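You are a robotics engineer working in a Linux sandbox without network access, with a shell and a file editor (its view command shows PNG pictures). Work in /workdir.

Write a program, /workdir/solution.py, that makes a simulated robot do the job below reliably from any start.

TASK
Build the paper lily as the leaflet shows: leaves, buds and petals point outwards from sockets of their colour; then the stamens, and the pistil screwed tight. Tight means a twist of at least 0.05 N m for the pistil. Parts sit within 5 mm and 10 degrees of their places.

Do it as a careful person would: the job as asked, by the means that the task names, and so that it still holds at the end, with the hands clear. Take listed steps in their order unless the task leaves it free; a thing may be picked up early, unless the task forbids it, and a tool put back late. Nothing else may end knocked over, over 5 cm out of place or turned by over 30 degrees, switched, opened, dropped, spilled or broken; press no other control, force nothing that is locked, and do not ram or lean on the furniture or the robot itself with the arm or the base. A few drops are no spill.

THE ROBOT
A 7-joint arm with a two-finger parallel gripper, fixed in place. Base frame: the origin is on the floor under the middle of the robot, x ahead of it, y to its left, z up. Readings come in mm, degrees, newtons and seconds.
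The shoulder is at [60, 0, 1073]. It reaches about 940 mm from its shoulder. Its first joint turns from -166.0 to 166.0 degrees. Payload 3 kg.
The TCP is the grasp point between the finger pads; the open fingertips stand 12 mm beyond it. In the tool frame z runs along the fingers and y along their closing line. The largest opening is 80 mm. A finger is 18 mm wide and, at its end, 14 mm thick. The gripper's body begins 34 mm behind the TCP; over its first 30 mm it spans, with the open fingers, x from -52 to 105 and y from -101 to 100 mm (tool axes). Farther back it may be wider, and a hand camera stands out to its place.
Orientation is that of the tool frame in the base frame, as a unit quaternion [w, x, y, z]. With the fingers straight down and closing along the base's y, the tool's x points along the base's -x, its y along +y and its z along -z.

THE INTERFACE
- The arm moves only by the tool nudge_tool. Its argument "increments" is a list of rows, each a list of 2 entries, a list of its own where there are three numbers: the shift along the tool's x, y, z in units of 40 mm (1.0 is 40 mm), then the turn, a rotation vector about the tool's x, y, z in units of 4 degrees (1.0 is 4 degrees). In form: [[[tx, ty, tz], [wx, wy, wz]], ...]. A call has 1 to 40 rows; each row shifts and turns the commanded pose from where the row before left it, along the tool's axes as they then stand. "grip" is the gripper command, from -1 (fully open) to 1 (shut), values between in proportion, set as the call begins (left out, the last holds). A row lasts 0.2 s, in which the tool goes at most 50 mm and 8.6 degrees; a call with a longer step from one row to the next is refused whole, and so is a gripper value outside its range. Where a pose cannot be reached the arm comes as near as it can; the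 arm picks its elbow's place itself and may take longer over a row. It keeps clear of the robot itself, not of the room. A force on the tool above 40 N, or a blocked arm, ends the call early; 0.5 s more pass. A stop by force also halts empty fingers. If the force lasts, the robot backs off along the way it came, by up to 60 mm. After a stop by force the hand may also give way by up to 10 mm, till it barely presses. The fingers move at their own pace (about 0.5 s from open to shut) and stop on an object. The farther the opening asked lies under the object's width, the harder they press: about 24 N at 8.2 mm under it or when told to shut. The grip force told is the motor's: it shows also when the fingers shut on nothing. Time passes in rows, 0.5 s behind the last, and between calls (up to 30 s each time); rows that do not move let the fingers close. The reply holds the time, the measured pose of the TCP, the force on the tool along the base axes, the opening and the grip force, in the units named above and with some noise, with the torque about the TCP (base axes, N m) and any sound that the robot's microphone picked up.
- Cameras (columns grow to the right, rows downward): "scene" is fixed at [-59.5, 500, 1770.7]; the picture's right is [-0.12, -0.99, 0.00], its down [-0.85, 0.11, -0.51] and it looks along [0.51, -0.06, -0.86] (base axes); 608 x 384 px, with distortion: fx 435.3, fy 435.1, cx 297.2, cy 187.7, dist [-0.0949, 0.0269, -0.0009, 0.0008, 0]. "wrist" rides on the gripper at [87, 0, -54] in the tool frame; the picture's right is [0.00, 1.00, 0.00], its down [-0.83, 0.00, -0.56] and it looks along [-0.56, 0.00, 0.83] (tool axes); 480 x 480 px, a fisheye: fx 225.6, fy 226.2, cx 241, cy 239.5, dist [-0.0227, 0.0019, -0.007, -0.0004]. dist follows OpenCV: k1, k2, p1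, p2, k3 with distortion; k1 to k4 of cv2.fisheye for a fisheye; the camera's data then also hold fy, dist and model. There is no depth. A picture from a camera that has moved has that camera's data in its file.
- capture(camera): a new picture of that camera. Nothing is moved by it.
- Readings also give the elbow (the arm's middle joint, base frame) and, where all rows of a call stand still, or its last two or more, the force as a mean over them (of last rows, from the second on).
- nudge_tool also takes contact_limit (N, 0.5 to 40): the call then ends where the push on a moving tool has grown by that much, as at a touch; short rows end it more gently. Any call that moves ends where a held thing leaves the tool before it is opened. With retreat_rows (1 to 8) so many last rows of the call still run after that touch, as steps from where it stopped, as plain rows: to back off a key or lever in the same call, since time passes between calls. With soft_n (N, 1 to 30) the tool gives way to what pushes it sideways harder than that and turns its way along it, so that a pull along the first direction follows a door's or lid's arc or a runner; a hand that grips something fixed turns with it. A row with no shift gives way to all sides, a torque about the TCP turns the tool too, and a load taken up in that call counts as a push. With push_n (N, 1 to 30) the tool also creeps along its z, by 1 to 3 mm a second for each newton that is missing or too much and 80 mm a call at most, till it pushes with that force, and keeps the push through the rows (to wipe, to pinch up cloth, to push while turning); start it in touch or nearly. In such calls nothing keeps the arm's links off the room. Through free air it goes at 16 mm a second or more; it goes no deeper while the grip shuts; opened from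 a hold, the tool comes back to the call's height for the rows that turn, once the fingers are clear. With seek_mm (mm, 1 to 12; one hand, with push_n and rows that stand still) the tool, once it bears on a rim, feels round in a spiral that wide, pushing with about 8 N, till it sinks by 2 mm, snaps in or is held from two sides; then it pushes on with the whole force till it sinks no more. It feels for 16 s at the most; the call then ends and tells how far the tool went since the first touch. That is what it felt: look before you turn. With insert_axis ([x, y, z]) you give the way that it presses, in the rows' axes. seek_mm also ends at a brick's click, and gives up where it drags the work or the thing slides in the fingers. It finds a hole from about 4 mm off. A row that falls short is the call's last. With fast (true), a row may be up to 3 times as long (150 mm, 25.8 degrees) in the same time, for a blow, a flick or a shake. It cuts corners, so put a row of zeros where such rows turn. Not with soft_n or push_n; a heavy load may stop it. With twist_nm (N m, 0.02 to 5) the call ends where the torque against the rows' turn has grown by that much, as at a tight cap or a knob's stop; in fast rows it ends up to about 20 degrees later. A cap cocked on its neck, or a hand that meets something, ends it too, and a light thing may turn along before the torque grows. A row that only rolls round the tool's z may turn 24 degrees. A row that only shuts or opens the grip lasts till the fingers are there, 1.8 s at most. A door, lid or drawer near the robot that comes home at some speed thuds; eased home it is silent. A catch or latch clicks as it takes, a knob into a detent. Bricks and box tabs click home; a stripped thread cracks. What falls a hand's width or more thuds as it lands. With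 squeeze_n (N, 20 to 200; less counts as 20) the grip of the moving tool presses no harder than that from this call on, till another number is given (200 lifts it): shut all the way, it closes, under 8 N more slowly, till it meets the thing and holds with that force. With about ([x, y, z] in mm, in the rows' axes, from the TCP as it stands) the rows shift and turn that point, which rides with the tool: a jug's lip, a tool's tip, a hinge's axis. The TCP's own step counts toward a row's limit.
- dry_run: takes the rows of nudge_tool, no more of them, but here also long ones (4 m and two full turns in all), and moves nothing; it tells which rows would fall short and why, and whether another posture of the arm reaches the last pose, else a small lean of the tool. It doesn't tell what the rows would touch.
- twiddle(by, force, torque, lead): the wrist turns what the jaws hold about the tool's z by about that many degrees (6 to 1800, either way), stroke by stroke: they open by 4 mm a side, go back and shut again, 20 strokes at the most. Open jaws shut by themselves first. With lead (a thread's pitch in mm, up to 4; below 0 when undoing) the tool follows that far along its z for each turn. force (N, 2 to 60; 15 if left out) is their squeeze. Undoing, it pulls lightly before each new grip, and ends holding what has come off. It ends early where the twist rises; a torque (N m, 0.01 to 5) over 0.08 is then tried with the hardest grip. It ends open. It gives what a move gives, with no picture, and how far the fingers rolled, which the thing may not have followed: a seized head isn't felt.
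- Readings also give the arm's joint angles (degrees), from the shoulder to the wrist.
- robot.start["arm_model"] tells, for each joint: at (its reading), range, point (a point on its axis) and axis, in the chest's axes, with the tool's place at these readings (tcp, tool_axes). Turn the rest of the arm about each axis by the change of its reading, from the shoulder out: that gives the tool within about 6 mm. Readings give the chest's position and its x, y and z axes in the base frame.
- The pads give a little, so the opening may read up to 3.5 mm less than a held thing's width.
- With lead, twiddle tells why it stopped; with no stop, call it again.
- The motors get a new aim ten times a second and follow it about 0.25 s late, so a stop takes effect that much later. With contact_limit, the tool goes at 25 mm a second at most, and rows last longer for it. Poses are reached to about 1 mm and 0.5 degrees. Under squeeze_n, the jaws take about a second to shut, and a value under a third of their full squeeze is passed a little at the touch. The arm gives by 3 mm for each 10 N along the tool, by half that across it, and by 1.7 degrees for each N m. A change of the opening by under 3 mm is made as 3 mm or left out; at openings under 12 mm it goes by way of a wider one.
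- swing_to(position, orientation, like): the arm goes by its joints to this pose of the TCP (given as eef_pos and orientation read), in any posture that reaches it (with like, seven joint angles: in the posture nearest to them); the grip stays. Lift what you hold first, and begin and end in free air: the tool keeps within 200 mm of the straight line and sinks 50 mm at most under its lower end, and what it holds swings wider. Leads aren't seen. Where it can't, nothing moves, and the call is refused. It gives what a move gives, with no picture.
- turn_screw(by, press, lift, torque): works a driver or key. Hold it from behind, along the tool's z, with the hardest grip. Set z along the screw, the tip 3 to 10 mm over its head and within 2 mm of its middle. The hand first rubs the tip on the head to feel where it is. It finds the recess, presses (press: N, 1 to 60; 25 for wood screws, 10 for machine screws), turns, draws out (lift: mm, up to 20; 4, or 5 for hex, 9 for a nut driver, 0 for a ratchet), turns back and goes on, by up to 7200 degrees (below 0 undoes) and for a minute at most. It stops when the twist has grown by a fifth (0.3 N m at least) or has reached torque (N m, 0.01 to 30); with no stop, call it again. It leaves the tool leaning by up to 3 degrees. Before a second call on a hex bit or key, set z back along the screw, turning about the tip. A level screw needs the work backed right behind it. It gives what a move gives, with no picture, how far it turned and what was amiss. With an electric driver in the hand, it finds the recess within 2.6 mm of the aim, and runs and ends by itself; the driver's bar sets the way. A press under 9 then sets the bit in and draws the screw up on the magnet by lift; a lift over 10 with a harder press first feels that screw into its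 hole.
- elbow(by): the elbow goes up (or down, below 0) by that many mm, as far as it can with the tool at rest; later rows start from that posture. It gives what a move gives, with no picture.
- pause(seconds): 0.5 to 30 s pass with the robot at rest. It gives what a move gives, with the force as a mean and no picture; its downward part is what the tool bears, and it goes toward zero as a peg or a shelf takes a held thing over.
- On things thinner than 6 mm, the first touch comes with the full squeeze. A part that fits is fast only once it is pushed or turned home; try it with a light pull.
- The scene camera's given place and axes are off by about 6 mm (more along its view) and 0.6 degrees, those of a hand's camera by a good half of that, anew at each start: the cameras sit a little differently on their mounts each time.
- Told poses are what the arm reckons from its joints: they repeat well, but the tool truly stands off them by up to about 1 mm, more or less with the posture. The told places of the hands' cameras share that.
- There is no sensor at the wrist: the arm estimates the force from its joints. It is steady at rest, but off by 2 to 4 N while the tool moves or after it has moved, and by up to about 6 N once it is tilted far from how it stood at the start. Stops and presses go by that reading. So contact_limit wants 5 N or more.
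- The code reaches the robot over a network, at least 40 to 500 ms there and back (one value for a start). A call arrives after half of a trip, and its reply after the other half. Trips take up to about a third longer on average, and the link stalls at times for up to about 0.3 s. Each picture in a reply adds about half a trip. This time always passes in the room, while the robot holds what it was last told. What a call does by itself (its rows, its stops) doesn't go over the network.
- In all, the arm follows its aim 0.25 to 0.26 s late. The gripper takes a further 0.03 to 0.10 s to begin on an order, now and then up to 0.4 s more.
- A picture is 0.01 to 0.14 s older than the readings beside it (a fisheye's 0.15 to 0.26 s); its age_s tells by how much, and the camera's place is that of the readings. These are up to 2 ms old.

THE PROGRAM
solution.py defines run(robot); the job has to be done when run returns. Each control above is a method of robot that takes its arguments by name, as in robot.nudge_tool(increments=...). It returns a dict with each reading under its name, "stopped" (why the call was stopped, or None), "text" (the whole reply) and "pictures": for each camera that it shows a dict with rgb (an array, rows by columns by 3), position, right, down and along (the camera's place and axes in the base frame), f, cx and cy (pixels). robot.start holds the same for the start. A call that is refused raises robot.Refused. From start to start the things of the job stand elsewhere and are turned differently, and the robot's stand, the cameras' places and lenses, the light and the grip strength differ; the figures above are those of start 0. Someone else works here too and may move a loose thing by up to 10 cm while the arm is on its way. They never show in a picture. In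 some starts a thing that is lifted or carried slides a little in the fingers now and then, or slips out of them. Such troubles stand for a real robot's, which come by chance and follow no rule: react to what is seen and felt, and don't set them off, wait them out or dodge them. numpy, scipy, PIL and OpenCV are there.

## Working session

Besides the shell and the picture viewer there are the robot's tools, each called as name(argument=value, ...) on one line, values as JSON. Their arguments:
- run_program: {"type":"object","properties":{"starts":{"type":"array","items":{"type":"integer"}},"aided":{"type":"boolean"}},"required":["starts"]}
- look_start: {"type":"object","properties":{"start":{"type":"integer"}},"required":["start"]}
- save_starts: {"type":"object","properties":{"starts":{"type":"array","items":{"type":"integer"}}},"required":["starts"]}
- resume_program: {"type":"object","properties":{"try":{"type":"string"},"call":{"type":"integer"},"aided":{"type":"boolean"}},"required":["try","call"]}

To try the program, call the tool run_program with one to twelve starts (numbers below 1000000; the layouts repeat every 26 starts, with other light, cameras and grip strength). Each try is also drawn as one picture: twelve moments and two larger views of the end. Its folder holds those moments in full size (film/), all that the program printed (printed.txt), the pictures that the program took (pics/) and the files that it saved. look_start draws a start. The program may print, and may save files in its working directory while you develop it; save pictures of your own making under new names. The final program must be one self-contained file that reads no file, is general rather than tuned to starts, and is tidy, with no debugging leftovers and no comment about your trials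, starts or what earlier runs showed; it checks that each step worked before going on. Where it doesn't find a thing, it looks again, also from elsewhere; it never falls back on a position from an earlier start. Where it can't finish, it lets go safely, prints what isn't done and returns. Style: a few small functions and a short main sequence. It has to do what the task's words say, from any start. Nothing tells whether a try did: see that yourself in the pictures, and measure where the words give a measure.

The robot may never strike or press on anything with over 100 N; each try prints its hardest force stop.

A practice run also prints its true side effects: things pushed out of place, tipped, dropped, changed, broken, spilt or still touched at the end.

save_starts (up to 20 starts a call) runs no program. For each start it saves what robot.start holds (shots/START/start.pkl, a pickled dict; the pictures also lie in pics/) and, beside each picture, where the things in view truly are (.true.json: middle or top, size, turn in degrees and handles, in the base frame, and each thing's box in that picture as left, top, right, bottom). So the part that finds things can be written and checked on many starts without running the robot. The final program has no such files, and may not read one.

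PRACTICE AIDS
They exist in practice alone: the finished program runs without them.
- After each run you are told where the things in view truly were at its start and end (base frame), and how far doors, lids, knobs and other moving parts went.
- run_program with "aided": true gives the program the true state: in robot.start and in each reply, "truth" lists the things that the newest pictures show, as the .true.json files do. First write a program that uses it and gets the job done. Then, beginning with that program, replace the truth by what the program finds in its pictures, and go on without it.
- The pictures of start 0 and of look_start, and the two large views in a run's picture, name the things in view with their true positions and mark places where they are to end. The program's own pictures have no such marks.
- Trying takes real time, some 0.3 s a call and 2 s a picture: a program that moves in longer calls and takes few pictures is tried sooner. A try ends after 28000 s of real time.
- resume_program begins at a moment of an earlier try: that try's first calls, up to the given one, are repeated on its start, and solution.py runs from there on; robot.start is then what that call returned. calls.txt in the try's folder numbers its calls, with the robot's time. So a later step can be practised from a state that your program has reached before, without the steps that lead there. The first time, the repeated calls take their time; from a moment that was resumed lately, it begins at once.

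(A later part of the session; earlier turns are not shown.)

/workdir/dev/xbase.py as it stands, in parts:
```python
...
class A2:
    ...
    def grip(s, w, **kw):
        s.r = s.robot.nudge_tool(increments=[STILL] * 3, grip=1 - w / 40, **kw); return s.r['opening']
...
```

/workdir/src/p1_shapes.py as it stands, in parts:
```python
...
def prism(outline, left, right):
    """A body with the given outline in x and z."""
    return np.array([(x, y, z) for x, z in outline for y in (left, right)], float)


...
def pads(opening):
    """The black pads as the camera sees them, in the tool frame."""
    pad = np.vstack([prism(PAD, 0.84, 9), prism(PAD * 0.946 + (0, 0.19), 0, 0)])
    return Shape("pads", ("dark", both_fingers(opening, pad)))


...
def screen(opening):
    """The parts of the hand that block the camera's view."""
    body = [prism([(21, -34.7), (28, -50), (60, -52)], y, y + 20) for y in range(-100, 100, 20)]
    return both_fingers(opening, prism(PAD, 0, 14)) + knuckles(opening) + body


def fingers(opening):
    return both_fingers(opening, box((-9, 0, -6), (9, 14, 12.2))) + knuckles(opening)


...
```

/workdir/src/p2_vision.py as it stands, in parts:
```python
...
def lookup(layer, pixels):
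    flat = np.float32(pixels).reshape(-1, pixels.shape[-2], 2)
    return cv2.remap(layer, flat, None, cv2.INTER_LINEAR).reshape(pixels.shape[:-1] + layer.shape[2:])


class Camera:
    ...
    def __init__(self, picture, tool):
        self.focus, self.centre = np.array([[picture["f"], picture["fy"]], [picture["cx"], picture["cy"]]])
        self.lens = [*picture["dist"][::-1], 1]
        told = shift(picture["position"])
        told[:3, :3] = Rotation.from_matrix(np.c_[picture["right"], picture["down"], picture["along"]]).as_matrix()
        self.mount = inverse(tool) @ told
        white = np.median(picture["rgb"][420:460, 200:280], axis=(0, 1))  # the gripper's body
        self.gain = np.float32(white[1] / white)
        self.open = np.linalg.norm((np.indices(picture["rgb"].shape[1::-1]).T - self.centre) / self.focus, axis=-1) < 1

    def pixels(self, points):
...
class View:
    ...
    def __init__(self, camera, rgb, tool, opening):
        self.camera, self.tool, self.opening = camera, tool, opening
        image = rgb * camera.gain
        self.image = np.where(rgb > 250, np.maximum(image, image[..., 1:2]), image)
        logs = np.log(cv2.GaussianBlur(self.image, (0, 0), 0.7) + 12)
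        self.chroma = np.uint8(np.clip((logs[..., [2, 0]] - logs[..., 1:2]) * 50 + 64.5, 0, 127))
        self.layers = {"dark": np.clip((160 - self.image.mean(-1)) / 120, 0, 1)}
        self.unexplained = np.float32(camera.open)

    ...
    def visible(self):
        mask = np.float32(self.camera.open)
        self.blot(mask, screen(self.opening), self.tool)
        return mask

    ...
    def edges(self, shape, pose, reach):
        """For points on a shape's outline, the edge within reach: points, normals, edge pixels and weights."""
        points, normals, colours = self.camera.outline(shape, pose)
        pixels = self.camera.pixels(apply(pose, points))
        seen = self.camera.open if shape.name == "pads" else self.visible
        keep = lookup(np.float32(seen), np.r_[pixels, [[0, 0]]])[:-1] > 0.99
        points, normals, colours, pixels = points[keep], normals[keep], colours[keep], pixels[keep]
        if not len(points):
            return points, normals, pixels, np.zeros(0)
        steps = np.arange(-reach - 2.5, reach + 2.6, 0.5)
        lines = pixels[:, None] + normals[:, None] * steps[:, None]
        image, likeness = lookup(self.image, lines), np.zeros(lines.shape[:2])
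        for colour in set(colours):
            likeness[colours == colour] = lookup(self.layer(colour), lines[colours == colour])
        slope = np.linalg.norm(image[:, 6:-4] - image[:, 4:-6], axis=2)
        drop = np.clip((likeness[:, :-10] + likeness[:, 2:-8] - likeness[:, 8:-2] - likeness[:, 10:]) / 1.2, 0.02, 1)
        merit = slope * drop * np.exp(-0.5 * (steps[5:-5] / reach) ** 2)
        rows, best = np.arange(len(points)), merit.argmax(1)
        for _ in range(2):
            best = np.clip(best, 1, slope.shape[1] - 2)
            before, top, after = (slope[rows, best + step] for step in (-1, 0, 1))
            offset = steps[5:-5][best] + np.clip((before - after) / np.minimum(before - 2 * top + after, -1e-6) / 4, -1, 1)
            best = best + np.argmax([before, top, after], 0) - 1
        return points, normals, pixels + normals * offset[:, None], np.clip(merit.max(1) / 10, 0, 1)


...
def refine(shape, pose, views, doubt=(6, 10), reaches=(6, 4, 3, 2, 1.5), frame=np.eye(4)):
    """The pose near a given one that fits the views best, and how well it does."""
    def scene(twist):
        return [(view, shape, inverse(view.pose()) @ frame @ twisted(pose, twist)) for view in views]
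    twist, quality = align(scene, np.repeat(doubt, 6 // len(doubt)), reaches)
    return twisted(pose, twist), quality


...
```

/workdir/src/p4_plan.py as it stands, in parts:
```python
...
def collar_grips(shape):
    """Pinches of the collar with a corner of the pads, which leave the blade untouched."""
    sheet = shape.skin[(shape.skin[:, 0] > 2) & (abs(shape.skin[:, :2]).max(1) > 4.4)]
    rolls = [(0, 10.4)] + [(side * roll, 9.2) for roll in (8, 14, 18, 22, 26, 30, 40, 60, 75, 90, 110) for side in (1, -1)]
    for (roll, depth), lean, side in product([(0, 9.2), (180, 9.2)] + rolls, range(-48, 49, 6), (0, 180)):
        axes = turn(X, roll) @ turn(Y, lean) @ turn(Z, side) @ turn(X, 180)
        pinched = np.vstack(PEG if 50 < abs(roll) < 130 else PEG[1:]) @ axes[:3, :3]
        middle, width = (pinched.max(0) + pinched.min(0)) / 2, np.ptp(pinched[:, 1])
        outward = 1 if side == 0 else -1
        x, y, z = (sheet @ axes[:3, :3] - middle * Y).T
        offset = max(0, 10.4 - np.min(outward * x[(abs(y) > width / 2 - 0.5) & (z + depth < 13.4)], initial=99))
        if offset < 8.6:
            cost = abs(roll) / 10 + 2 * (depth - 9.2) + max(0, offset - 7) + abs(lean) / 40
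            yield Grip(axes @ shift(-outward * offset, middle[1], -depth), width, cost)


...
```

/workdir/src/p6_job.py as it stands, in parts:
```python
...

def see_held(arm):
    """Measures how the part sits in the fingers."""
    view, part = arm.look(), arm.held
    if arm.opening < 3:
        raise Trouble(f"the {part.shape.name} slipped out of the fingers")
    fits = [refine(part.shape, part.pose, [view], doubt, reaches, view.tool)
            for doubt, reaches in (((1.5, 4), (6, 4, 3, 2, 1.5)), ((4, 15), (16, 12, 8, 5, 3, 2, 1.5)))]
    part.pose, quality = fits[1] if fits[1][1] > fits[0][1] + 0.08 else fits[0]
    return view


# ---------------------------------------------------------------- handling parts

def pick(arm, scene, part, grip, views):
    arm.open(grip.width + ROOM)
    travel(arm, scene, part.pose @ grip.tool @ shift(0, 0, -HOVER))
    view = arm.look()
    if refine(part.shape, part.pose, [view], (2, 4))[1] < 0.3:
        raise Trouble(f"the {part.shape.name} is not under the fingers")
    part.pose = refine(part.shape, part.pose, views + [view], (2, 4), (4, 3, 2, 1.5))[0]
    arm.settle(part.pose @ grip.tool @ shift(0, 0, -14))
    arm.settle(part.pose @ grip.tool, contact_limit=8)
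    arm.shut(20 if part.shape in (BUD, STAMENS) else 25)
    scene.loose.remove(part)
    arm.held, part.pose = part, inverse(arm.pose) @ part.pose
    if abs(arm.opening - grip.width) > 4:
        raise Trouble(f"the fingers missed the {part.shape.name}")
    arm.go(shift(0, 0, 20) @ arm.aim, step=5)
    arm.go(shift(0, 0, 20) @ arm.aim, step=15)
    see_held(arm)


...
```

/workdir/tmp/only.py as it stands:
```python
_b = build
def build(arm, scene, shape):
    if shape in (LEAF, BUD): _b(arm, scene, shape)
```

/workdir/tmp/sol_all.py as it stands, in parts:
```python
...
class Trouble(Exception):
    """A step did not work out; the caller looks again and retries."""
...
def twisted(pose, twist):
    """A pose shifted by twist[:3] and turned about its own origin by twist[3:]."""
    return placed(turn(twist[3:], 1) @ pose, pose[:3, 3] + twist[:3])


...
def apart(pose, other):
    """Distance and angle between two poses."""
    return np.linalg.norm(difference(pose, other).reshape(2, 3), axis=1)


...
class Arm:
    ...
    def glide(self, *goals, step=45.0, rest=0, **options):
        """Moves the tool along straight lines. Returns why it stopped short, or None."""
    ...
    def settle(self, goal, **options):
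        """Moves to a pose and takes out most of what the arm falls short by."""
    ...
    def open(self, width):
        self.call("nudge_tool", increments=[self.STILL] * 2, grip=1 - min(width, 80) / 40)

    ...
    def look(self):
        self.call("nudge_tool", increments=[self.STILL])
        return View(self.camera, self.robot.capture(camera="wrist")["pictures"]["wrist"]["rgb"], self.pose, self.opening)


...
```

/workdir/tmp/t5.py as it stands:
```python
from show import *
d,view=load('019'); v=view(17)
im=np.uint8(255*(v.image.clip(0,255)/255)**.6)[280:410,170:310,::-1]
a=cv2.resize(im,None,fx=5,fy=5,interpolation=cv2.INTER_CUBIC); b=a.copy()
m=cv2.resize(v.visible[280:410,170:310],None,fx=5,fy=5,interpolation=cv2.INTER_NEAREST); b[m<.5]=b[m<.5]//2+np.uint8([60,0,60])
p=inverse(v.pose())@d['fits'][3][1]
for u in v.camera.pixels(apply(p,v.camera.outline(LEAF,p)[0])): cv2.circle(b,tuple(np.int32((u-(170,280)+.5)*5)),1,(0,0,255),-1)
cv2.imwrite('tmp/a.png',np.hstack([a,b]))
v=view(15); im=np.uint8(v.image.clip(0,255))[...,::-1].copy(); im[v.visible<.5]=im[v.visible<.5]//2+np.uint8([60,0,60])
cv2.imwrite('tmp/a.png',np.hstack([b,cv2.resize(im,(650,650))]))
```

View /workdir/tmp/a.png

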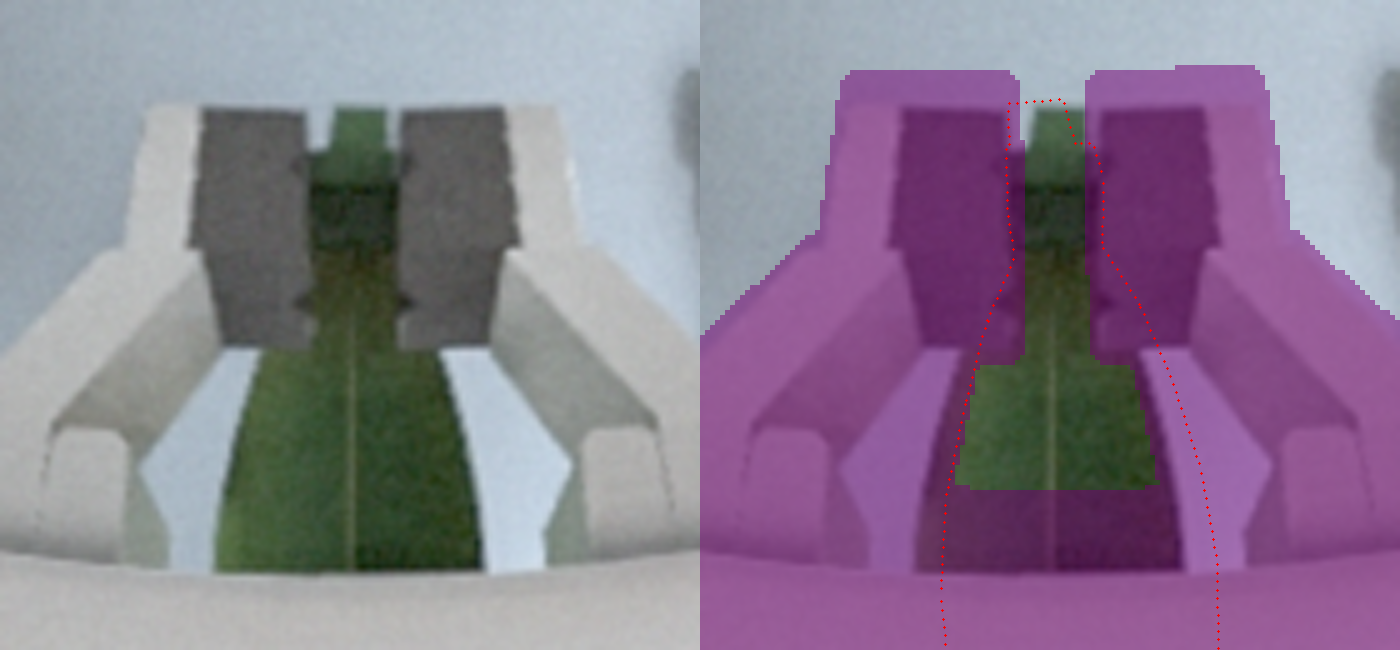

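```bash
cd /workdir && python3 - <<'E'
s=open('src/p2_vision.py').read()
s=s.replace('''        self.open = np.linalg.norm((np.indices(picture["rgb"].shape[1::-1]).T - self.centre) / self.focus, axis=-1) < 1
''','''        rows, columns = np.indices(picture["rgb"].shape[:2])
        self.open = np.float32(np.hypot(columns - self.centre[0], rows - self.centre[1]) < self.focus[0])
''')
s=s.replace("np.float32(camera.open)","camera.open.copy()").replace("np.float32(self.camera.open)","self.camera.open.copy()").replace("lookup(np.float32(seen),","lookup(seen,")
open('src/p2_vision.py','w').write(s)
E
sed -i 's/np.hstack(\[b,cv2.resize(im,(650,650))\]))/cv2.resize(np.hstack([b,cv2.resize(im,(650,650))]),None,fx=.7,fy=.7,interpolation=cv2.INTER_AREA))/' tmp/t5.py; ./py tmp/t5.py
```

```text
(no output)
```

View /workdir/tmp/a.png

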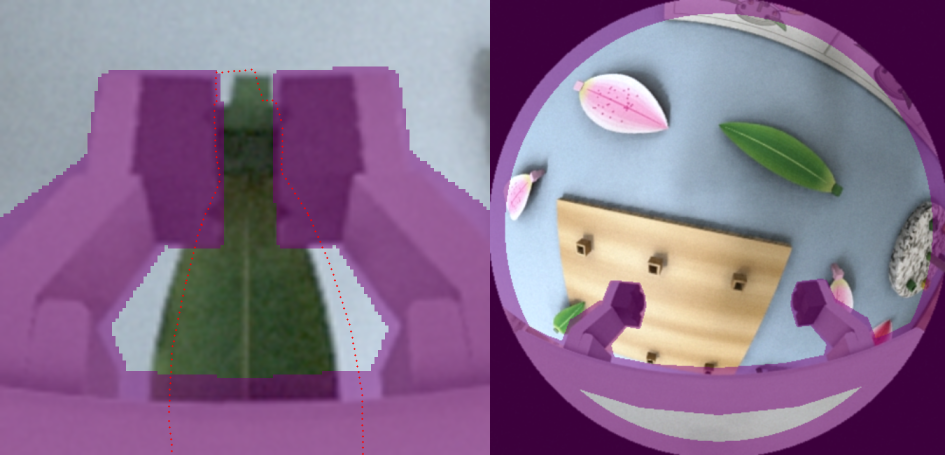

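```bash
cd /workdir && python3 - <<'E'
s=open('src/p1_shapes.py').read()
s=s.replace("prism([(21, -34.7), (28, -50), (60, -52)], y, y + 20)","prism([(21, -35.7), (28, -100)], y, y + 20)")
open('src/p1_shapes.py','w').write(s)
s=open('src/p4_plan.py').read()
s=s.replace("(8, 14, 18, 22, 26, 30, 40, 60, 75, 90, 110)","(26, 30, 36, 44, 60, 75, 90, 110)")
open('src/p4_plan.py','w').write(s)
s=open('src/p6_job.py').read()
a=s.index('def see_held'); b=s.index('# ---------------------------------------------------------------- handling')
s=s[:a]+'''def see_held(arm):
    """Measures how the part sits in the fingers. A collar that is pressed flat can only move along the pads."""
    view, part = arm.look(), arm.held
    if arm.opening < 3:
        raise Trouble(f"the {part.shape.name} slipped out of the fingers")
    pose, freedom = part.pose, np.ones(6)
    if arm.opening < 8.6 and abs(pose[1, 1]) > 0.8:
        pose = twisted(pose, np.r_[-pose[1, 3] * Y, np.degrees(np.cross(pose[:3, 1], Y)) * np.sign(pose[1, 1])])
        freedom[[1, 3, 5]] = 0.15
    near, far = (refine(part.shape, pose, [view], np.repeat(doubt, 3) * freedom, reaches, view.tool)
                 for doubt, reaches in (((1, 3), (5, 3, 2, 1.5)), ((4, 15), (16, 12, 8, 5, 3, 2, 1.5))))
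    part.pose = far[0] if far[1] > near[1] + 0.08 else near[0]
    return view


'''+s[b:]
s=s.replace('''    arm.settle(part.pose @ grip.tool, contact_limit=8)
''','''    arm.glide(part.pose @ grip.tool, step=3, contact_limit=8)
    if apart(arm.pose, part.pose @ grip.tool)[0] > 3:
        raise Trouble(f"the fingers meet something on the way to the {part.shape.name}")
''')
open('src/p6_job.py','w').write(s)
E
./mk tmp/only.py
```

```text
1388 solution.py
```

run_program(starts=[11,9], aided=true)

```text
start 11: the program ran to its end; ended at 722 s after 488 calls; force stops 0; side effects: lily bud is still touched; picture: runs/020_start11/film.png
truly, at the start (base frame, mm): flower stand middle [573.0, 395.0, 809.0], turned -130.0 degrees; paper leaf middle [120.0, 576.0, 749.0], turned 6.0 degrees; paper leaf middle [433.0, 594.0, 745.0], turned 121.0 degrees; paper leaf middle [301.0, 309.0, 745.0], turned -78.0 degrees; paper bud middle [932.0, 46.0, 747.0], turned -169.0 degrees; paper bud middle [766.0, -119.0, 747.0], turned 168.0 degrees; pink petal middle [416.0, 428.0, 745.0], turned -111.0 degrees; pink petal middle [187.0, 731.0, 745.0], turned 171.0 degrees; pink petal middle [347.0, 711.0, 745.0], turned -65.0 degrees; red petal middle [462.0, 262.0, 746.0], turned 20.0 degrees; red petal middle [811.0, 282.0, 746.0], turned 75.0 degrees; red petal middle [581.0, 7.0, 746.0], turned 112.0 degrees; stamen ring middle [673.0, 139.0, 775.0], turned 102.0 degrees; pistil middle [629.0, 85.0, 783.0], turned -135.0 degrees
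truly, at the end (base frame, mm): flower stand middle [563.0, 395.0, 809.0], turned -138.0 degrees; paper leaf middle [465.0, 374.0, 780.0], turned -168.0 degrees; paper leaf middle [631.0, 320.0, 780.0], turned -48.0 degrees; paper leaf middle [595.0, 491.0, 780.0], turned 72.0 degrees; paper bud middle [527.0, 435.0, 904.0], turned 139.0 degrees; paper bud middle [18.0, 651.0, 749.0], turned 25.0 degrees; pink petal middle [416.0, 428.0, 745.0], turned -111.0 degrees; pink petal middle [347.0, 711.0, 745.0], turned -65.0 degrees; red petal middle [462.0, 262.0, 746.0], turned 20.0 degrees; red petal middle [811.0, 282.0, 746.0], turned 75.0 degrees; red petal middle [581.0, 7.0, 746.0], turned 112.0 degrees; stamen ring middle [673.0, 139.0, 775.0], turned 102.0 degrees; pistil middle [629.0, 85.0, 783.0], turned -135.0 degrees; leaflet middle [633.0, 668.0, 873.0], turned -49.0 degrees; peg board middle [247.0, 530.0, 750.0], turned -45.0 degrees; peg board middle [672.0, 106.0, 750.0], turned -45.0 degrees
^^^^^^^^^^^^^^^^^^^^^^^^^^^^^^^^^^^^^^^^^^^^^^^^^^^^^^^^^^^^^^^^^^^^^^^^^^^^^^^^^^^^^^^^^^^^^^^^^
                           key=lambda stop: stop.put(held_grip(arm))))
                           ^^^^^^^^^^^^^^^^^^^^^^^^^^^^^^^^^^^^^^^^^^^
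  File "solution.py", line 1224, in put
    raise Trouble(f"there is no place for the {arm.held.shape.name}")
<run_path>.Trouble: there is no place for the bud

mounted 3 calls 488 cpu 27 troubles 7 ['c253 no free way for the hand', 'c361 the bud does not go in', 'c377 no drag', 'c385 no drag']

start 9: the program ran to its end; ended at 2598 s after 1619 calls; force stops 0; side effects: lily bud broken; picture: runs/020_start9/film.png
truly, at the start (base frame, mm): flower stand middle [625.0, 477.0, 809.0], turned 125.0 degrees; paper leaf middle [448.0, 355.0, 745.0], turned -99.0 degrees; paper leaf middle [371.0, 302.0, 745.0], turned 132.0 degrees; paper leaf middle [625.0, 287.0, 745.0], turned -68.0 degrees; paper bud middle [597.0, 80.0, 751.0], turned -149.0 degrees; paper bud middle [722.0, 355.0, 747.0], turned 70.0 degrees; pink petal middle [471.0, 777.0, 745.0], turned -95.0 degrees; pink petal middle [397.0, 609.0, 767.0], turned 45.0 degrees; pink petal middle [299.0, 423.0, 749.0], turned 61.0 degrees; red petal middle [819.0, 207.0, 751.0], turned -114.0 degrees; red petal middle [921.0, -18.0, 746.0], turned 91.0 degrees; red petal middle [814.0, -69.0, 746.0], turned -36.0 degrees; stamen ring middle [683.0, -1.0, 766.0], turned 47.0 degrees; pistil middle [700.0, 85.0, 783.0], turned -135.0 degrees
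truly, at the end (base frame, mm): flower stand middle [624.0, 478.0, 809.0], turned 126.0 degrees; paper leaf middle [716.0, 436.0, 780.0], turned -24.0 degrees; paper leaf middle [152.0, 616.0, 745.0], turned 103.0 degrees; paper leaf middle [542.0, 419.0, 780.0], turned -144.0 degrees; paper bud middle [633.0, 390.0, 786.0], turned -84.0 degrees; paper bud middle [543.0, 514.0, 786.0], turned 156.0 degrees; pink petal middle [395.0, 608.0, 767.0], turned 46.0 degrees; pink petal middle [299.0, 421.0, 749.0], turned 60.0 degrees; red petal middle [819.0, 207.0, 751.0], turned -114.0 degrees; red petal middle [921.0, -18.0, 746.0], turned 91.0 degrees; red petal middle [814.0, -69.0, 746.0], turned -36.0 degrees; stamen ring middle [683.0, -1.0, 766.0], turned 47.0 degrees; pistil middle [700.0, 85.0, 783.0], turned -135.0 degrees; leaflet middle [752.0, 637.0, 873.0], turned -42.0 degrees; peg board middle [742.0, 106.0, 750.0], turned -45.0 degrees; peg board middle [317.0, 528.0, 750.0], turned -44.0 degrees
mounted 4 calls 1619 cpu 217 troubles 12 ['c154 no free way for the hand', 'c337 the leaf does not go in', 'c440 the leaf does not go in', 'c945 the leaf does not go in']
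```

```bash
cd /workdir; grep -v "see_held.* f\|^ \|Trace" runs/020_start11/log.txt | cut -c1-170 | awk 'NR<=125'
```

```text
c45  survey -> stand 572.2 394.5 738.8 -130.2 -0.0 0.1 loose 13 holders 11
c45  bring === leaf 460.8 551.5 753.3 121.7 17.3 -0.5 r681 cpu12
c53      f0 inspect leaf v 14 15 q 0.95 d -1.5 -1.1 0.0 -0.1 0.5 -0.2
c53    inspect -> 459.3 550.4 753.4 121.6 17.1 0.1 low -1.8
c53    first_move -> 1.9 r0l18i stand(608.8 363.6 775.4 -40.2 -0.1 -0.0) gap 3.7
c58      f1 pick leaf v 16 q 0.92 d 0.1 -0.1 -0.4 0.9 0.1 -0.2
c58      f2 pick leaf v 14 15 16 q 0.94 d 0.0 -0.1 -0.0 -0.0 0.2 -0.0
c62      nudge_tool {'squeeze_n': 25} op 8.1 F -0.7 -2.4 0.2 
c66      f3 see_held leaf v 17 q 0.98 d -0.4 -0.1 0.2 0.1 -2.4 0.1
c66      f4 see_held leaf v 17 q 0.98 d -3.2 -0.1 2.9 0.2 -4.4 0.3
c66    pick -> held-plan -0.1 -0.1 0.4 0.1 -2.1 0.1
c66    insert stand(608.8 363.6 775.4 -40.2 -0.1 -0.0) gap 1.8
c71      f5 see_held leaf v 18 q 0.98 d -0.3 -0.1 0.3 0.1 -0.3 0.1
c71      f6 see_held leaf v 18 q 0.99 d -1.9 -0.1 1.9 0.6 -1.4 0.7
c71      f7 aim_at stand v 18 q 0.58 d 0.1 -0.1 0.0 -0.0 -0.0 0.0
c76      f8 see_held leaf v 19 q 0.04 d -0.1 -0.0 -0.0 -0.1 0.4 0.1
c76      f9 see_held leaf v 19 q 0.04 d -2.4 0.1 -2.0 0.2 1.6 -0.2
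c76      f10 aim_at stand v 18 19 q 0.48 d 0.4 -0.2 0.1 -0.0 -0.0 0.1
c81      f11 see_held leaf v 20 q 0.02 d 0.2 -0.0 0.1 -0.0 -0.1 0.0
c81      f12 see_held leaf v 20 q 0.05 d 2.0 0.0 1.8 -0.0 -0.2 0.1
c81    insert -> off 0.1 -0.5 0.3 -0.4 -0.1 -0.2
c88      f13 seated leaf v 21 22 q 0.61 d -0.3 -0.3 0.5 2.6 2.3 -0.0
c88    seated -> True
c88  bring === leaf 290.7 359.5 753.0 -78.5 17.2 -1.3 r427 cpu13
c99      f14 inspect leaf v 23 24 q 0.94 d -0.9 -1.0 1.5 0.1 -1.8 -0.1
c99    inspect -> 289.8 358.5 754.6 -78.0 17.0 0.5 low -0.5
c99    first_move -> 1.9 r0l18i stand(580.7 441.8 775.3 79.8 0.0 -0.0) gap 4.0
c105      f15 pick leaf v 25 q 0.96 d -0.5 0.3 -1.3 -1.2 1.4 -0.0
c105      f16 pick leaf v 23 24 25 q 0.92 d -0.3 0.2 -0.2 -0.3 0.0 0.2
c110      nudge_tool {'squeeze_n': 25} op 8.1 F 1.9 0.9 -0.6 
c114      f17 see_held leaf v 26 q 0.98 d -0.5 -0.1 0.5 -0.2 -1.9 0.2
c114      f18 see_held leaf v 26 q 0.99 d -2.8 -0.1 2.7 -0.2 -3.3 0.2
c114    pick -> held-plan -0.8 -0.1 0.3 -0.2 -2.1 0.2
c114    insert stand(580.7 441.8 775.3 79.8 0.0 -0.0) gap 1.8
c119      f19 see_held leaf v 27 q 0.95 d -0.4 -0.1 0.2 -0.2 0.0 0.2
c119      f20 see_held leaf v 27 q 0.97 d -2.6 -0.1 2.5 -0.3 -1.4 0.2
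c119      f21 aim_at stand v 27 q 0.61 d -0.1 0.0 0.1 -0.0 -0.0 -0.2
c122      f22 see_held leaf v 28 q 0.01 d -0.0 -0.0 -0.0 -0.0 -0.0 0.0
c122      f23 see_held leaf v 28 q 0.01 d -0.7 -0.1 -0.8 -0.2 -0.2 0.1
c122      f24 aim_at stand v 27 28 q 0.53 d -0.1 0.2 0.2 0.0 -0.0 -0.1
c126      f25 see_held leaf v 29 q 0.02 d -0.1 -0.0 -0.0 -0.1 0.5 0.1
c126      f26 see_held leaf v 29 q 0.08 d -2.4 -0.1 -3.8 -1.1 -5.2 0.5
c126    insert -> off 0.4 1.1 0.4 -0.0 0.5 -0.3
c133      f27 seated leaf v 30 31 q 0.60 d 0.3 0.2 0.8 -3.5 1.0 -0.1
c133    seated -> True
c133  bring === leaf 68.1 572.3 751.8 5.9 12.5 0.5 r572 cpu15
c141      f28 inspect leaf v 32 33 q 0.93 d -0.3 -1.4 1.7 0.3 -0.7 -0.1
c141    inspect -> 67.9 570.9 753.5 5.8 11.8 0.8 low -0.7
c141    first_move -> 1.8 r0l18i stand(527.0 378.3 775.4 -160.2 0.0 0.1) gap 4.0
c147      f29 pick leaf v 34 q 0.95 d -0.1 -0.2 0.2 -0.9 0.1 -0.1
c147      f30 pick leaf v 32 33 34 q 0.93 d 0.0 -0.1 -0.0 -0.4 -0.1 0.0
c152      nudge_tool {'squeeze_n': 25} op 8.1 F -0.4 1.5 2.4 
c156      f31 see_held leaf v 35 q 0.95 d -0.3 -0.1 -0.1 0.5 -2.2 -0.2
c156      f32 see_held leaf v 35 q 0.98 d -1.3 -0.1 1.0 1.1 -3.5 0.2
c156    pick -> held-plan -0.1 -0.1 -0.5 0.5 -2.3 -0.2
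c156    insert stand(527.0 378.3 775.4 -160.2 0.0 0.1) gap 2.8
c161      f33 see_held leaf v 36 q 0.97 d -0.6 -0.1 0.1 0.5 1.2 -0.2
c161      f34 see_held leaf v 36 q 0.98 d -2.0 -0.1 1.4 1.0 0.5 0.3
c161      f35 aim_at stand v 36 q 0.56 d -0.2 0.2 -0.0 0.0 0.0 0.0
c166      f36 see_held leaf v 37 q 0.01 d 0.0 0.0 0.0 0.0 -0.0 -0.0
c166      f37 see_held leaf v 37 q 0.04 d 2.0 0.2 1.9 0.9 -0.6 -0.9
c166      f38 aim_at stand v 36 37 q 0.50 d -0.3 0.2 0.2 -0.0 0.0 -0.0
c168      nudge_tool {'contact_limit': 6} op 8.1 F 0.2 -1.0 0.7 stopped in row 7: the force on the tool changed by as much as was asked; the commanded pos
c170      f39 see_held leaf v 38 q 0.02 d 0.1 0.0 0.1 0.0 0.1 -0.0
c170      f40 see_held leaf v 38 q 0.03 d 0.8 0.2 1.1 0.2 1.2 -0.4
c174      nudge_tool {'contact_limit': 6} op 8.1 F 1.4 -1.4 0.7 stopped in row 4: the force on the tool changed by as much as was asked; the commanded pos
c176      f41 see_held leaf v 39 q 0.14 d -0.0 -0.0 -0.1 -0.1 -0.2 0.1
c176      f42 see_held leaf v 39 q 0.12 d 2.3 -0.2 2.9 -0.2 9.2 0.2
c181      f43 see_held leaf v 40 q 0.02 d 0.0 0.0 0.0 0.0 -0.0 -0.0
c181      f44 see_held leaf v 40 q 0.04 d 0.4 0.1 0.4 1.1 -2.4 -0.7
c181    insert -> off -0.7 -0.5 1.4 0.1 0.1 0.4
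c188      f45 seated leaf v 41 42 q 0.61 d -0.3 -0.3 0.7 1.0 -3.3 0.2
c188    seated -> True
c188  bring === bud 802.8 -136.5 743.4 168.6 -2.2 79.8 r755 cpu16
c195      f46 inspect bud v 43 44 q 0.88 d -1.6 0.4 0.6 -1.9 -0.5 -0.2
c195    inspect -> 801.2 -136.0 744.0 168.3 -1.4 81.6 low -1.0
c195    first_move -> 13.1 r-80l15o stand(575.9 415.3 848.4 79.8 0.0 -0.0) gap 0.0
c200      f47 pick bud v 45 q 0.87 d -1.1 -0.0 0.3 0.8 -0.2 -0.1
c200      f48 pick bud v 43 44 45 q 0.82 d -0.1 -0.1 -0.1 1.1 -0.9 0.0
c205      nudge_tool {'squeeze_n': 20} op 16.7 F -1.1 -1.1 -0.3 
c209      f49 see_held bud v 46 q 0.76 d -0.5 -0.4 -0.1 1.7 0.3 -0.4
c209      f50 see_held bud v 46 q 0.81 d -1.4 -0.4 0.2 4.1 0.2 -1.0
c209    pick -> held-plan -0.3 -0.6 0.1 1.6 0.1 0.1
c209    insert stand(575.9 415.3 848.4 79.8 0.0 -0.0) gap 0.0
c213      f51 see_held bud v 47 q 0.79 d -1.0 0.4 -0.2 1.5 0.2 -0.9
c213      f52 see_held bud v 47 q 0.83 d -2.6 0.4 0.5 1.1 -0.3 -0.9
c213      f53 aim_at stand v 47 q 0.74 d 0.8 -0.8 -0.0 0.0 -0.0 0.0
c218      f54 see_held bud v 48 q 0.76 d -0.5 0.4 0.1 -0.1 -0.3 -0.3
c218      f55 see_held bud v 48 q 0.77 d -0.9 0.4 0.3 -0.3 -0.4 -0.2
c218      f56 aim_at stand v 47 48 q 0.71 d 0.6 -0.7 -0.0 0.0 -0.0 -0.0
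c220      nudge_tool {'contact_limit': 6} op 16.7 F 2.6 -0.6 -0.1 stopped in row 8: the force on the tool changed by as much as was asked; the commanded pos
c222      f57 see_held bud v 49 q 0.79 d 1.0 1.4 0.0 -0.6 0.3 -1.5
c222      f58 see_held bud v 49 q 0.85 d 2.2 1.8 -0.6 1.2 0.8 -2.3
c225      nudge_tool {'contact_limit': 6} op 16.7 F 2.5 -3.6 -1.3 stopped in row 7: the force on the tool changed by as much as was asked; the commanded pos
c227      f59 see_held bud v 50 q 0.80 d -0.2 1.7 -0.2 1.3 -0.1 -1.9
c227      f60 see_held bud v 50 q 0.79 d -0.2 1.9 -0.3 2.2 -0.1 -2.3
c230      nudge_tool {'contact_limit': 6} op 16.7 F 2.4 -3.7 -1.1 stopped in row 6: the force on the tool changed by as much as was asked; the commanded pos
c232      f61 see_held bud v 51 q 0.78 d -0.2 1.2 -0.6 -1.5 -0.7 -0.7
c232      f62 see_held bud v 51 q 0.76 d 0.1 1.3 -0.8 -1.7 -0.6 -0.7
c235      nudge_tool {'contact_limit': 6} op 17.1 F 2.8 -3.2 -2.3 stopped in row 6: the force on the tool changed by as much as was asked; the commanded pos
c237      f63 see_held bud v 52 q 0.76 d -0.1 0.8 -0.2 0.2 -0.1 -0.8
c237      f64 see_held bud v 52 q 0.77 d 0.3 1.0 -0.3 0.7 -0.0 -1.1
c243      f65 see_held bud v 53 q 0.59 d 0.3 0.5 -0.1 -1.2 -0.1 -0.4
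c243      f66 see_held bud v 53 q 0.61 d 0.7 0.6 -0.1 -3.1 0.1 0.0
c243    insert -> off -0.2 1.8 1.4 -0.7 -0.6 -0.2
c245  bring === bud 576.5 414.5 848.3 79.7 0.0 -0.0 r662 cpu18
c252      f67 inspect bud v 54 55 q 0.84 d -1.3 1.3 1.3 -2.2 10.9 2.9
c252    inspect -> 575.1 415.9 849.6 83.0 3.8 10.4 low 95.2
c252    first_move -> 3.1 r-10l0o stand(563.7 347.3 775.4 -100.2 -0.0 0.0) gap 0.0
c253      TROUBLE no free way for the hand
c253  recover 
c254  bring === bud 575.1 415.9 849.6 83.0 3.8 10.4 r662 cpu18
c261      f68 inspect bud v 56 57 q 0.84 d 0.2 0.2 0.1 -0.2 -2.0 -0.5
c261    inspect -> 575.3 416.1 849.7 82.4 3.7 8.4 low 95.3
c261    first_move -> 3.1 r-20l0o stand(563.7 347.3 775.4 -100.2 -0.0 0.0) gap 0.0
c266      f69 pick bud v 58 q 0.69 d 0.7 0.1 -0.1 -0.3 -2.2 -0.1
c266      f70 pick bud v 56 57 58 q 0.79 d 0.1 0.1 -0.0 -0.1 -0.7 -0.1
c271      nudge_tool {'squeeze_n': 20} op 16.4 F 1.0 -0.9 0.2 
c275      f71 see_held bud v 59 q 0.81 d 0.2 0.2 0.7 -2.8 0.7 0.4
c275      f72 see_held bud v 59 q 0.78 d 0.2 0.2 0.8 -4.6 0.7 0.6
c275    pick -> held-plan 0.1 0.4 0.2 -2.7 0.7 0.1
c275    insert stand(563.7 347.3 775.4 -100.2 -0.0 0.0) gap 0.0
c280      f73 see_held bud v 60 q 0.85 d -0.8 0.2 0.2 -2.6 -0.4 0.1
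c280      f74 see_held bud v 60 q 0.86 d -1.9 0.2 0.6 -3.6 -1.0 0.1
c280      f75 aim_at stand v 60 q 0.66 d -0.2 0.6 -0.0 -0.0 0.0 -0.3
```

```bash
cd /workdir && S=300 P=50 ./py dev/show.py 020_start11 f5 f8 f11 f13 f54 f57 f63 f65 f56.1 f67; grep -v "see_held.* f\|^ \|Trace" runs/020_start11/log.txt | cut -c1-130 | awk 'NR>125' | grep -v " f[0-9]* see_held" | head -40
```

```text
c285      f78 aim_at stand v 60 61 q 0.68 d 0.0 1.1 -0.2 -0.0 -0.0 -0.5
c288      nudge_tool {'contact_limit': 6} op 16.4 F -3.2 -3.2 2.6 stopped in row 7: the force on the tool changed by as much as wa
c295      nudge_tool {'contact_limit': 6} op 16.4 F -3.2 -2.1 1.6 stopped in row 10: the force on the tool changed by as much as w
c302      nudge_tool {'contact_limit': 6} op 16.4 F -1.6 0.8 1.3 stopped in row 7: the force on the tool changed by as much as was
c309      nudge_tool {'contact_limit': 6} op 16.4 F -1.9 -2.5 2.2 stopped in row 5: the force on the tool changed by as much as wa
c316      nudge_tool {'contact_limit': 6} op 16.4 F -3.4 -1.4 2.1 stopped in row 6: the force on the tool changed by as much as wa
c323      nudge_tool {'contact_limit': 6} op 16.4 F -0.8 0.2 0.7 stopped in row 7: the force on the tool changed by as much as was
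c330      nudge_tool {'contact_limit': 6} op 16.4 F -3.8 -2.5 3.6 stopped in row 4: the force on the tool changed by as much as wa
c344      nudge_tool {'contact_limit': 6} op 16.4 F -1.2 -2.3 2.9 stopped in row 6: the force on the tool changed by as much as wa
c358      nudge_tool {'contact_limit': 6} op 16.4 F -2.4 -4.3 4.9 stopped in row 4: the force on the tool changed by as much as wa
c361      TROUBLE the bud does not go in
c361  recover 
c362    lay table(-22.4 645.8 753.7 0.0 27.0 0.0)
c368      nudge_tool {'contact_limit': 6} op 16.4 F -0.5 0.1 1.1 stopped in row 8: the force on the tool changed by as much as was
c370  bring === bud 973.5 43.7 741.9 -168.4 -4.8 83.6 r914 cpu21
c377      f103 inspect bud v 74 75 q 0.87 d -1.6 -0.1 2.1 2.8 -2.9 -0.5
c377    inspect -> 971.9 43.5 744.0 -168.8 -1.4 81.4 low -1.1
c377    first_move -> none
c377    drag 
c377      TROUBLE no drag
c377  recover 
c378  bring === bud 971.9 43.5 744.0 -168.8 -1.4 81.4 r912 cpu22
c385      f104 inspect bud v 76 77 q 0.89 d -0.2 -0.1 -0.2 -1.0 0.3 0.0
c385    inspect -> 971.7 43.4 743.8 -168.8 -1.9 82.3 low -1.1
c385    first_move -> none
c385    drag 
c385      TROUBLE no drag
c385  recover 
c386  bring === bud 971.7 43.4 743.8 -168.8 -1.9 82.3 r912 cpu22
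c393      f105 inspect bud v 78 79 q 0.89 d 0.1 0.1 0.1 0.8 -0.2 0.0
c393    inspect -> 971.8 43.5 744.0 -168.7 -1.6 81.6 low -1.1
c393    first_move -> none
c393    drag 
c393      TROUBLE no drag
c393  recover 
c394  bring === bud 971.8 43.5 744.0 -168.7 -1.6 81.6 r912 cpu23
c401      f106 inspect bud v 80 81 q 0.87 d 0.0 -0.2 0.3 0.7 -0.3 -0.1
c401    inspect -> 971.8 43.2 744.3 -168.8 -1.2 81.0 low -0.9
c401    first_move -> 16.0 r-80l30i stand(558.4 406.3 854.9 139.8 0.1 0.0) gap 0.0
c406      f107 pick bud v 82 q 0.82 d 0.3 0.1 -0.3 1.1 0.0 0.0
```

View /workdir/tmp/a.png

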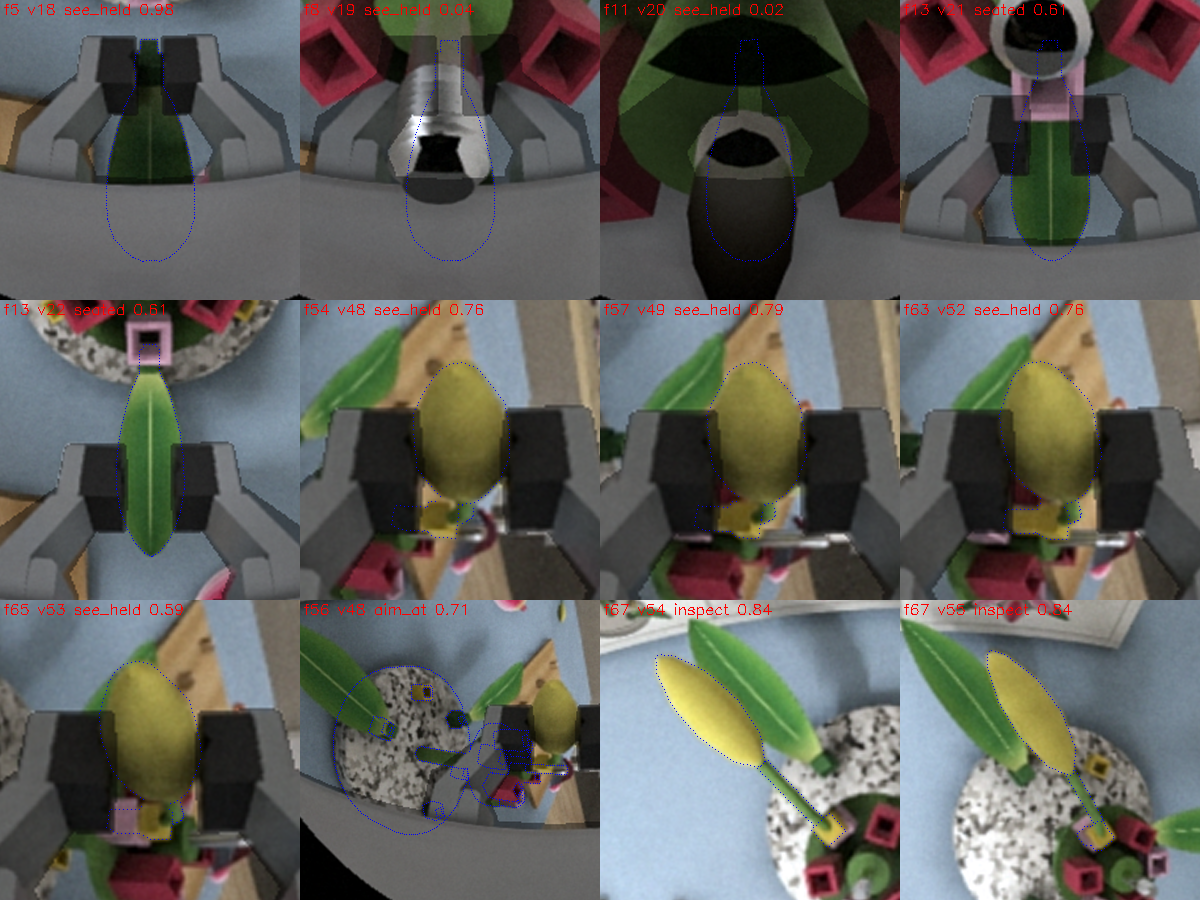

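```bash
cd /workdir && S=300 P=40 ./py dev/show.py 020_start11 f68 f69 f71 f76 f79 f83 f101 f78.1 v62 v73 v83; grep "^c[45]" runs/020_start11/log.txt | cut -c1-130 | grep -v " f[0-9]* see_held" | tail -22;  grep -n "bud" runs/020_start9/log.txt | grep "===\|TROU\|->" | cut -c1-120; grep -c . runs/020_start9/log.txt
```

```text
c406      f107 pick bud v 82 q 0.82 d 0.3 0.1 -0.3 1.1 0.0 0.0
c406      f108 pick bud v 80 81 82 q 0.84 d 0.1 0.1 -0.1 0.2 0.1 0.1
c411      nudge_tool {'squeeze_n': 20} op 16.7 F -0.5 -1.8 -0.1 
c415    pick -> held-plan 0.1 0.2 0.7 0.4 0.7 0.4
c415    insert stand(558.4 406.3 854.9 139.8 0.1 0.0) gap 0.0
c419      f113 aim_at stand v 84 q 0.13 d -0.8 0.3 -0.0 0.0 -0.0 0.1
c424      f116 aim_at stand v 84 85 q 0.12 d -1.2 0.0 -0.1 0.0 0.0 0.4
c428      nudge_tool {'contact_limit': 6} op 16.7 F 4.2 -3.4 -2.2 stopped in row 5: the force on the tool changed by as much as wa
c434      nudge_tool {'contact_limit': 6} op 16.7 F 3.9 -0.8 -2.3 stopped in row 6: the force on the tool changed by as much as wa
c439      nudge_tool {'contact_limit': 6} op 16.7 F 3.5 -2.3 -1.6 stopped in row 5: the force on the tool changed by as much as wa
c446      nudge_tool {'contact_limit': 6} op 17.1 F 3.4 -1.4 -2.1 stopped in row 8: the force on the tool changed by as much as wa
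c451      nudge_tool {'contact_limit': 6} op 17.1 F 4.9 -2.8 -1.3 stopped in row 7: the force on the tool changed by as much as wa
c456      nudge_tool {'contact_limit': 6} op 17.1 F 4.6 -1.7 -1.4 stopped in row 5: the force on the tool changed by as much as wa
c461      nudge_tool {'contact_limit': 6} op 17.1 F 3.0 -2.6 0.0 stopped in row 5: the force on the tool changed by as much as was
c467      nudge_tool {'contact_limit': 6} op 17.1 F 4.9 -2.8 -1.5 stopped in row 6: the force on the tool changed by as much as wa
c473      nudge_tool {'contact_limit': 6} op 17.1 F 3.9 -2.0 -2.2 stopped in row 6: the force on the tool changed by as much as wa
c478      nudge_tool {'contact_limit': 6} op 17.1 F 4.2 -2.6 0.1 stopped in row 5: the force on the tool changed by as much as was
c484      nudge_tool {'contact_limit': 6} op 17.4 F 4.1 -2.3 -0.6 stopped in row 6: the force on the tool changed by as much as wa
c487      TROUBLE the bud does not go in
c487  recover 
c488    TROUBLE there is no place for the bud
c488  Traceback (most recent call last):
617:c1200  bring === bud 697.4 323.2 744.7 67.0 5.4 64.8 r714 cpu194
624:c1209  bring === bud 697.6 322.2 744.5 69.3 0.8 77.0 r714 cpu194
656:c1269  bring === bud 607.8 465.6 848.8 -144.9 0.0 -0.0 r718 cpu197
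680:c1319  bring === bud 581.9 497.9 771.9 157.5 -0.6 -0.7 r721 cpu198
722:c1419      TROUBLE the bud does not go in
728:c1427  bring === bud 361.6 325.8 753.7 0.0 27.0 0.0 r443 cpu207
748:c1463  bring === bud 606.6 465.8 848.9 -145.1 0.0 -0.0 r718 cpu210
770:c1507  bring === bud 635.3 92.5 755.6 -148.6 -0.5 102.8 r582 cpu211
777:c1515  bring === bud 635.6 91.3 754.6 -148.6 2.9 95.7 r582 cpu212
787:c1535    TROUBLE there is no place for the bud
793:c1543  bring === bud 365.2 342.9 754.0 0.0 2.2 97.3 r459 cpu214
813:c1579  bring === bud 607.0 466.5 848.7 -144.6 0.0 -0.0 r718 cpu216
834
```

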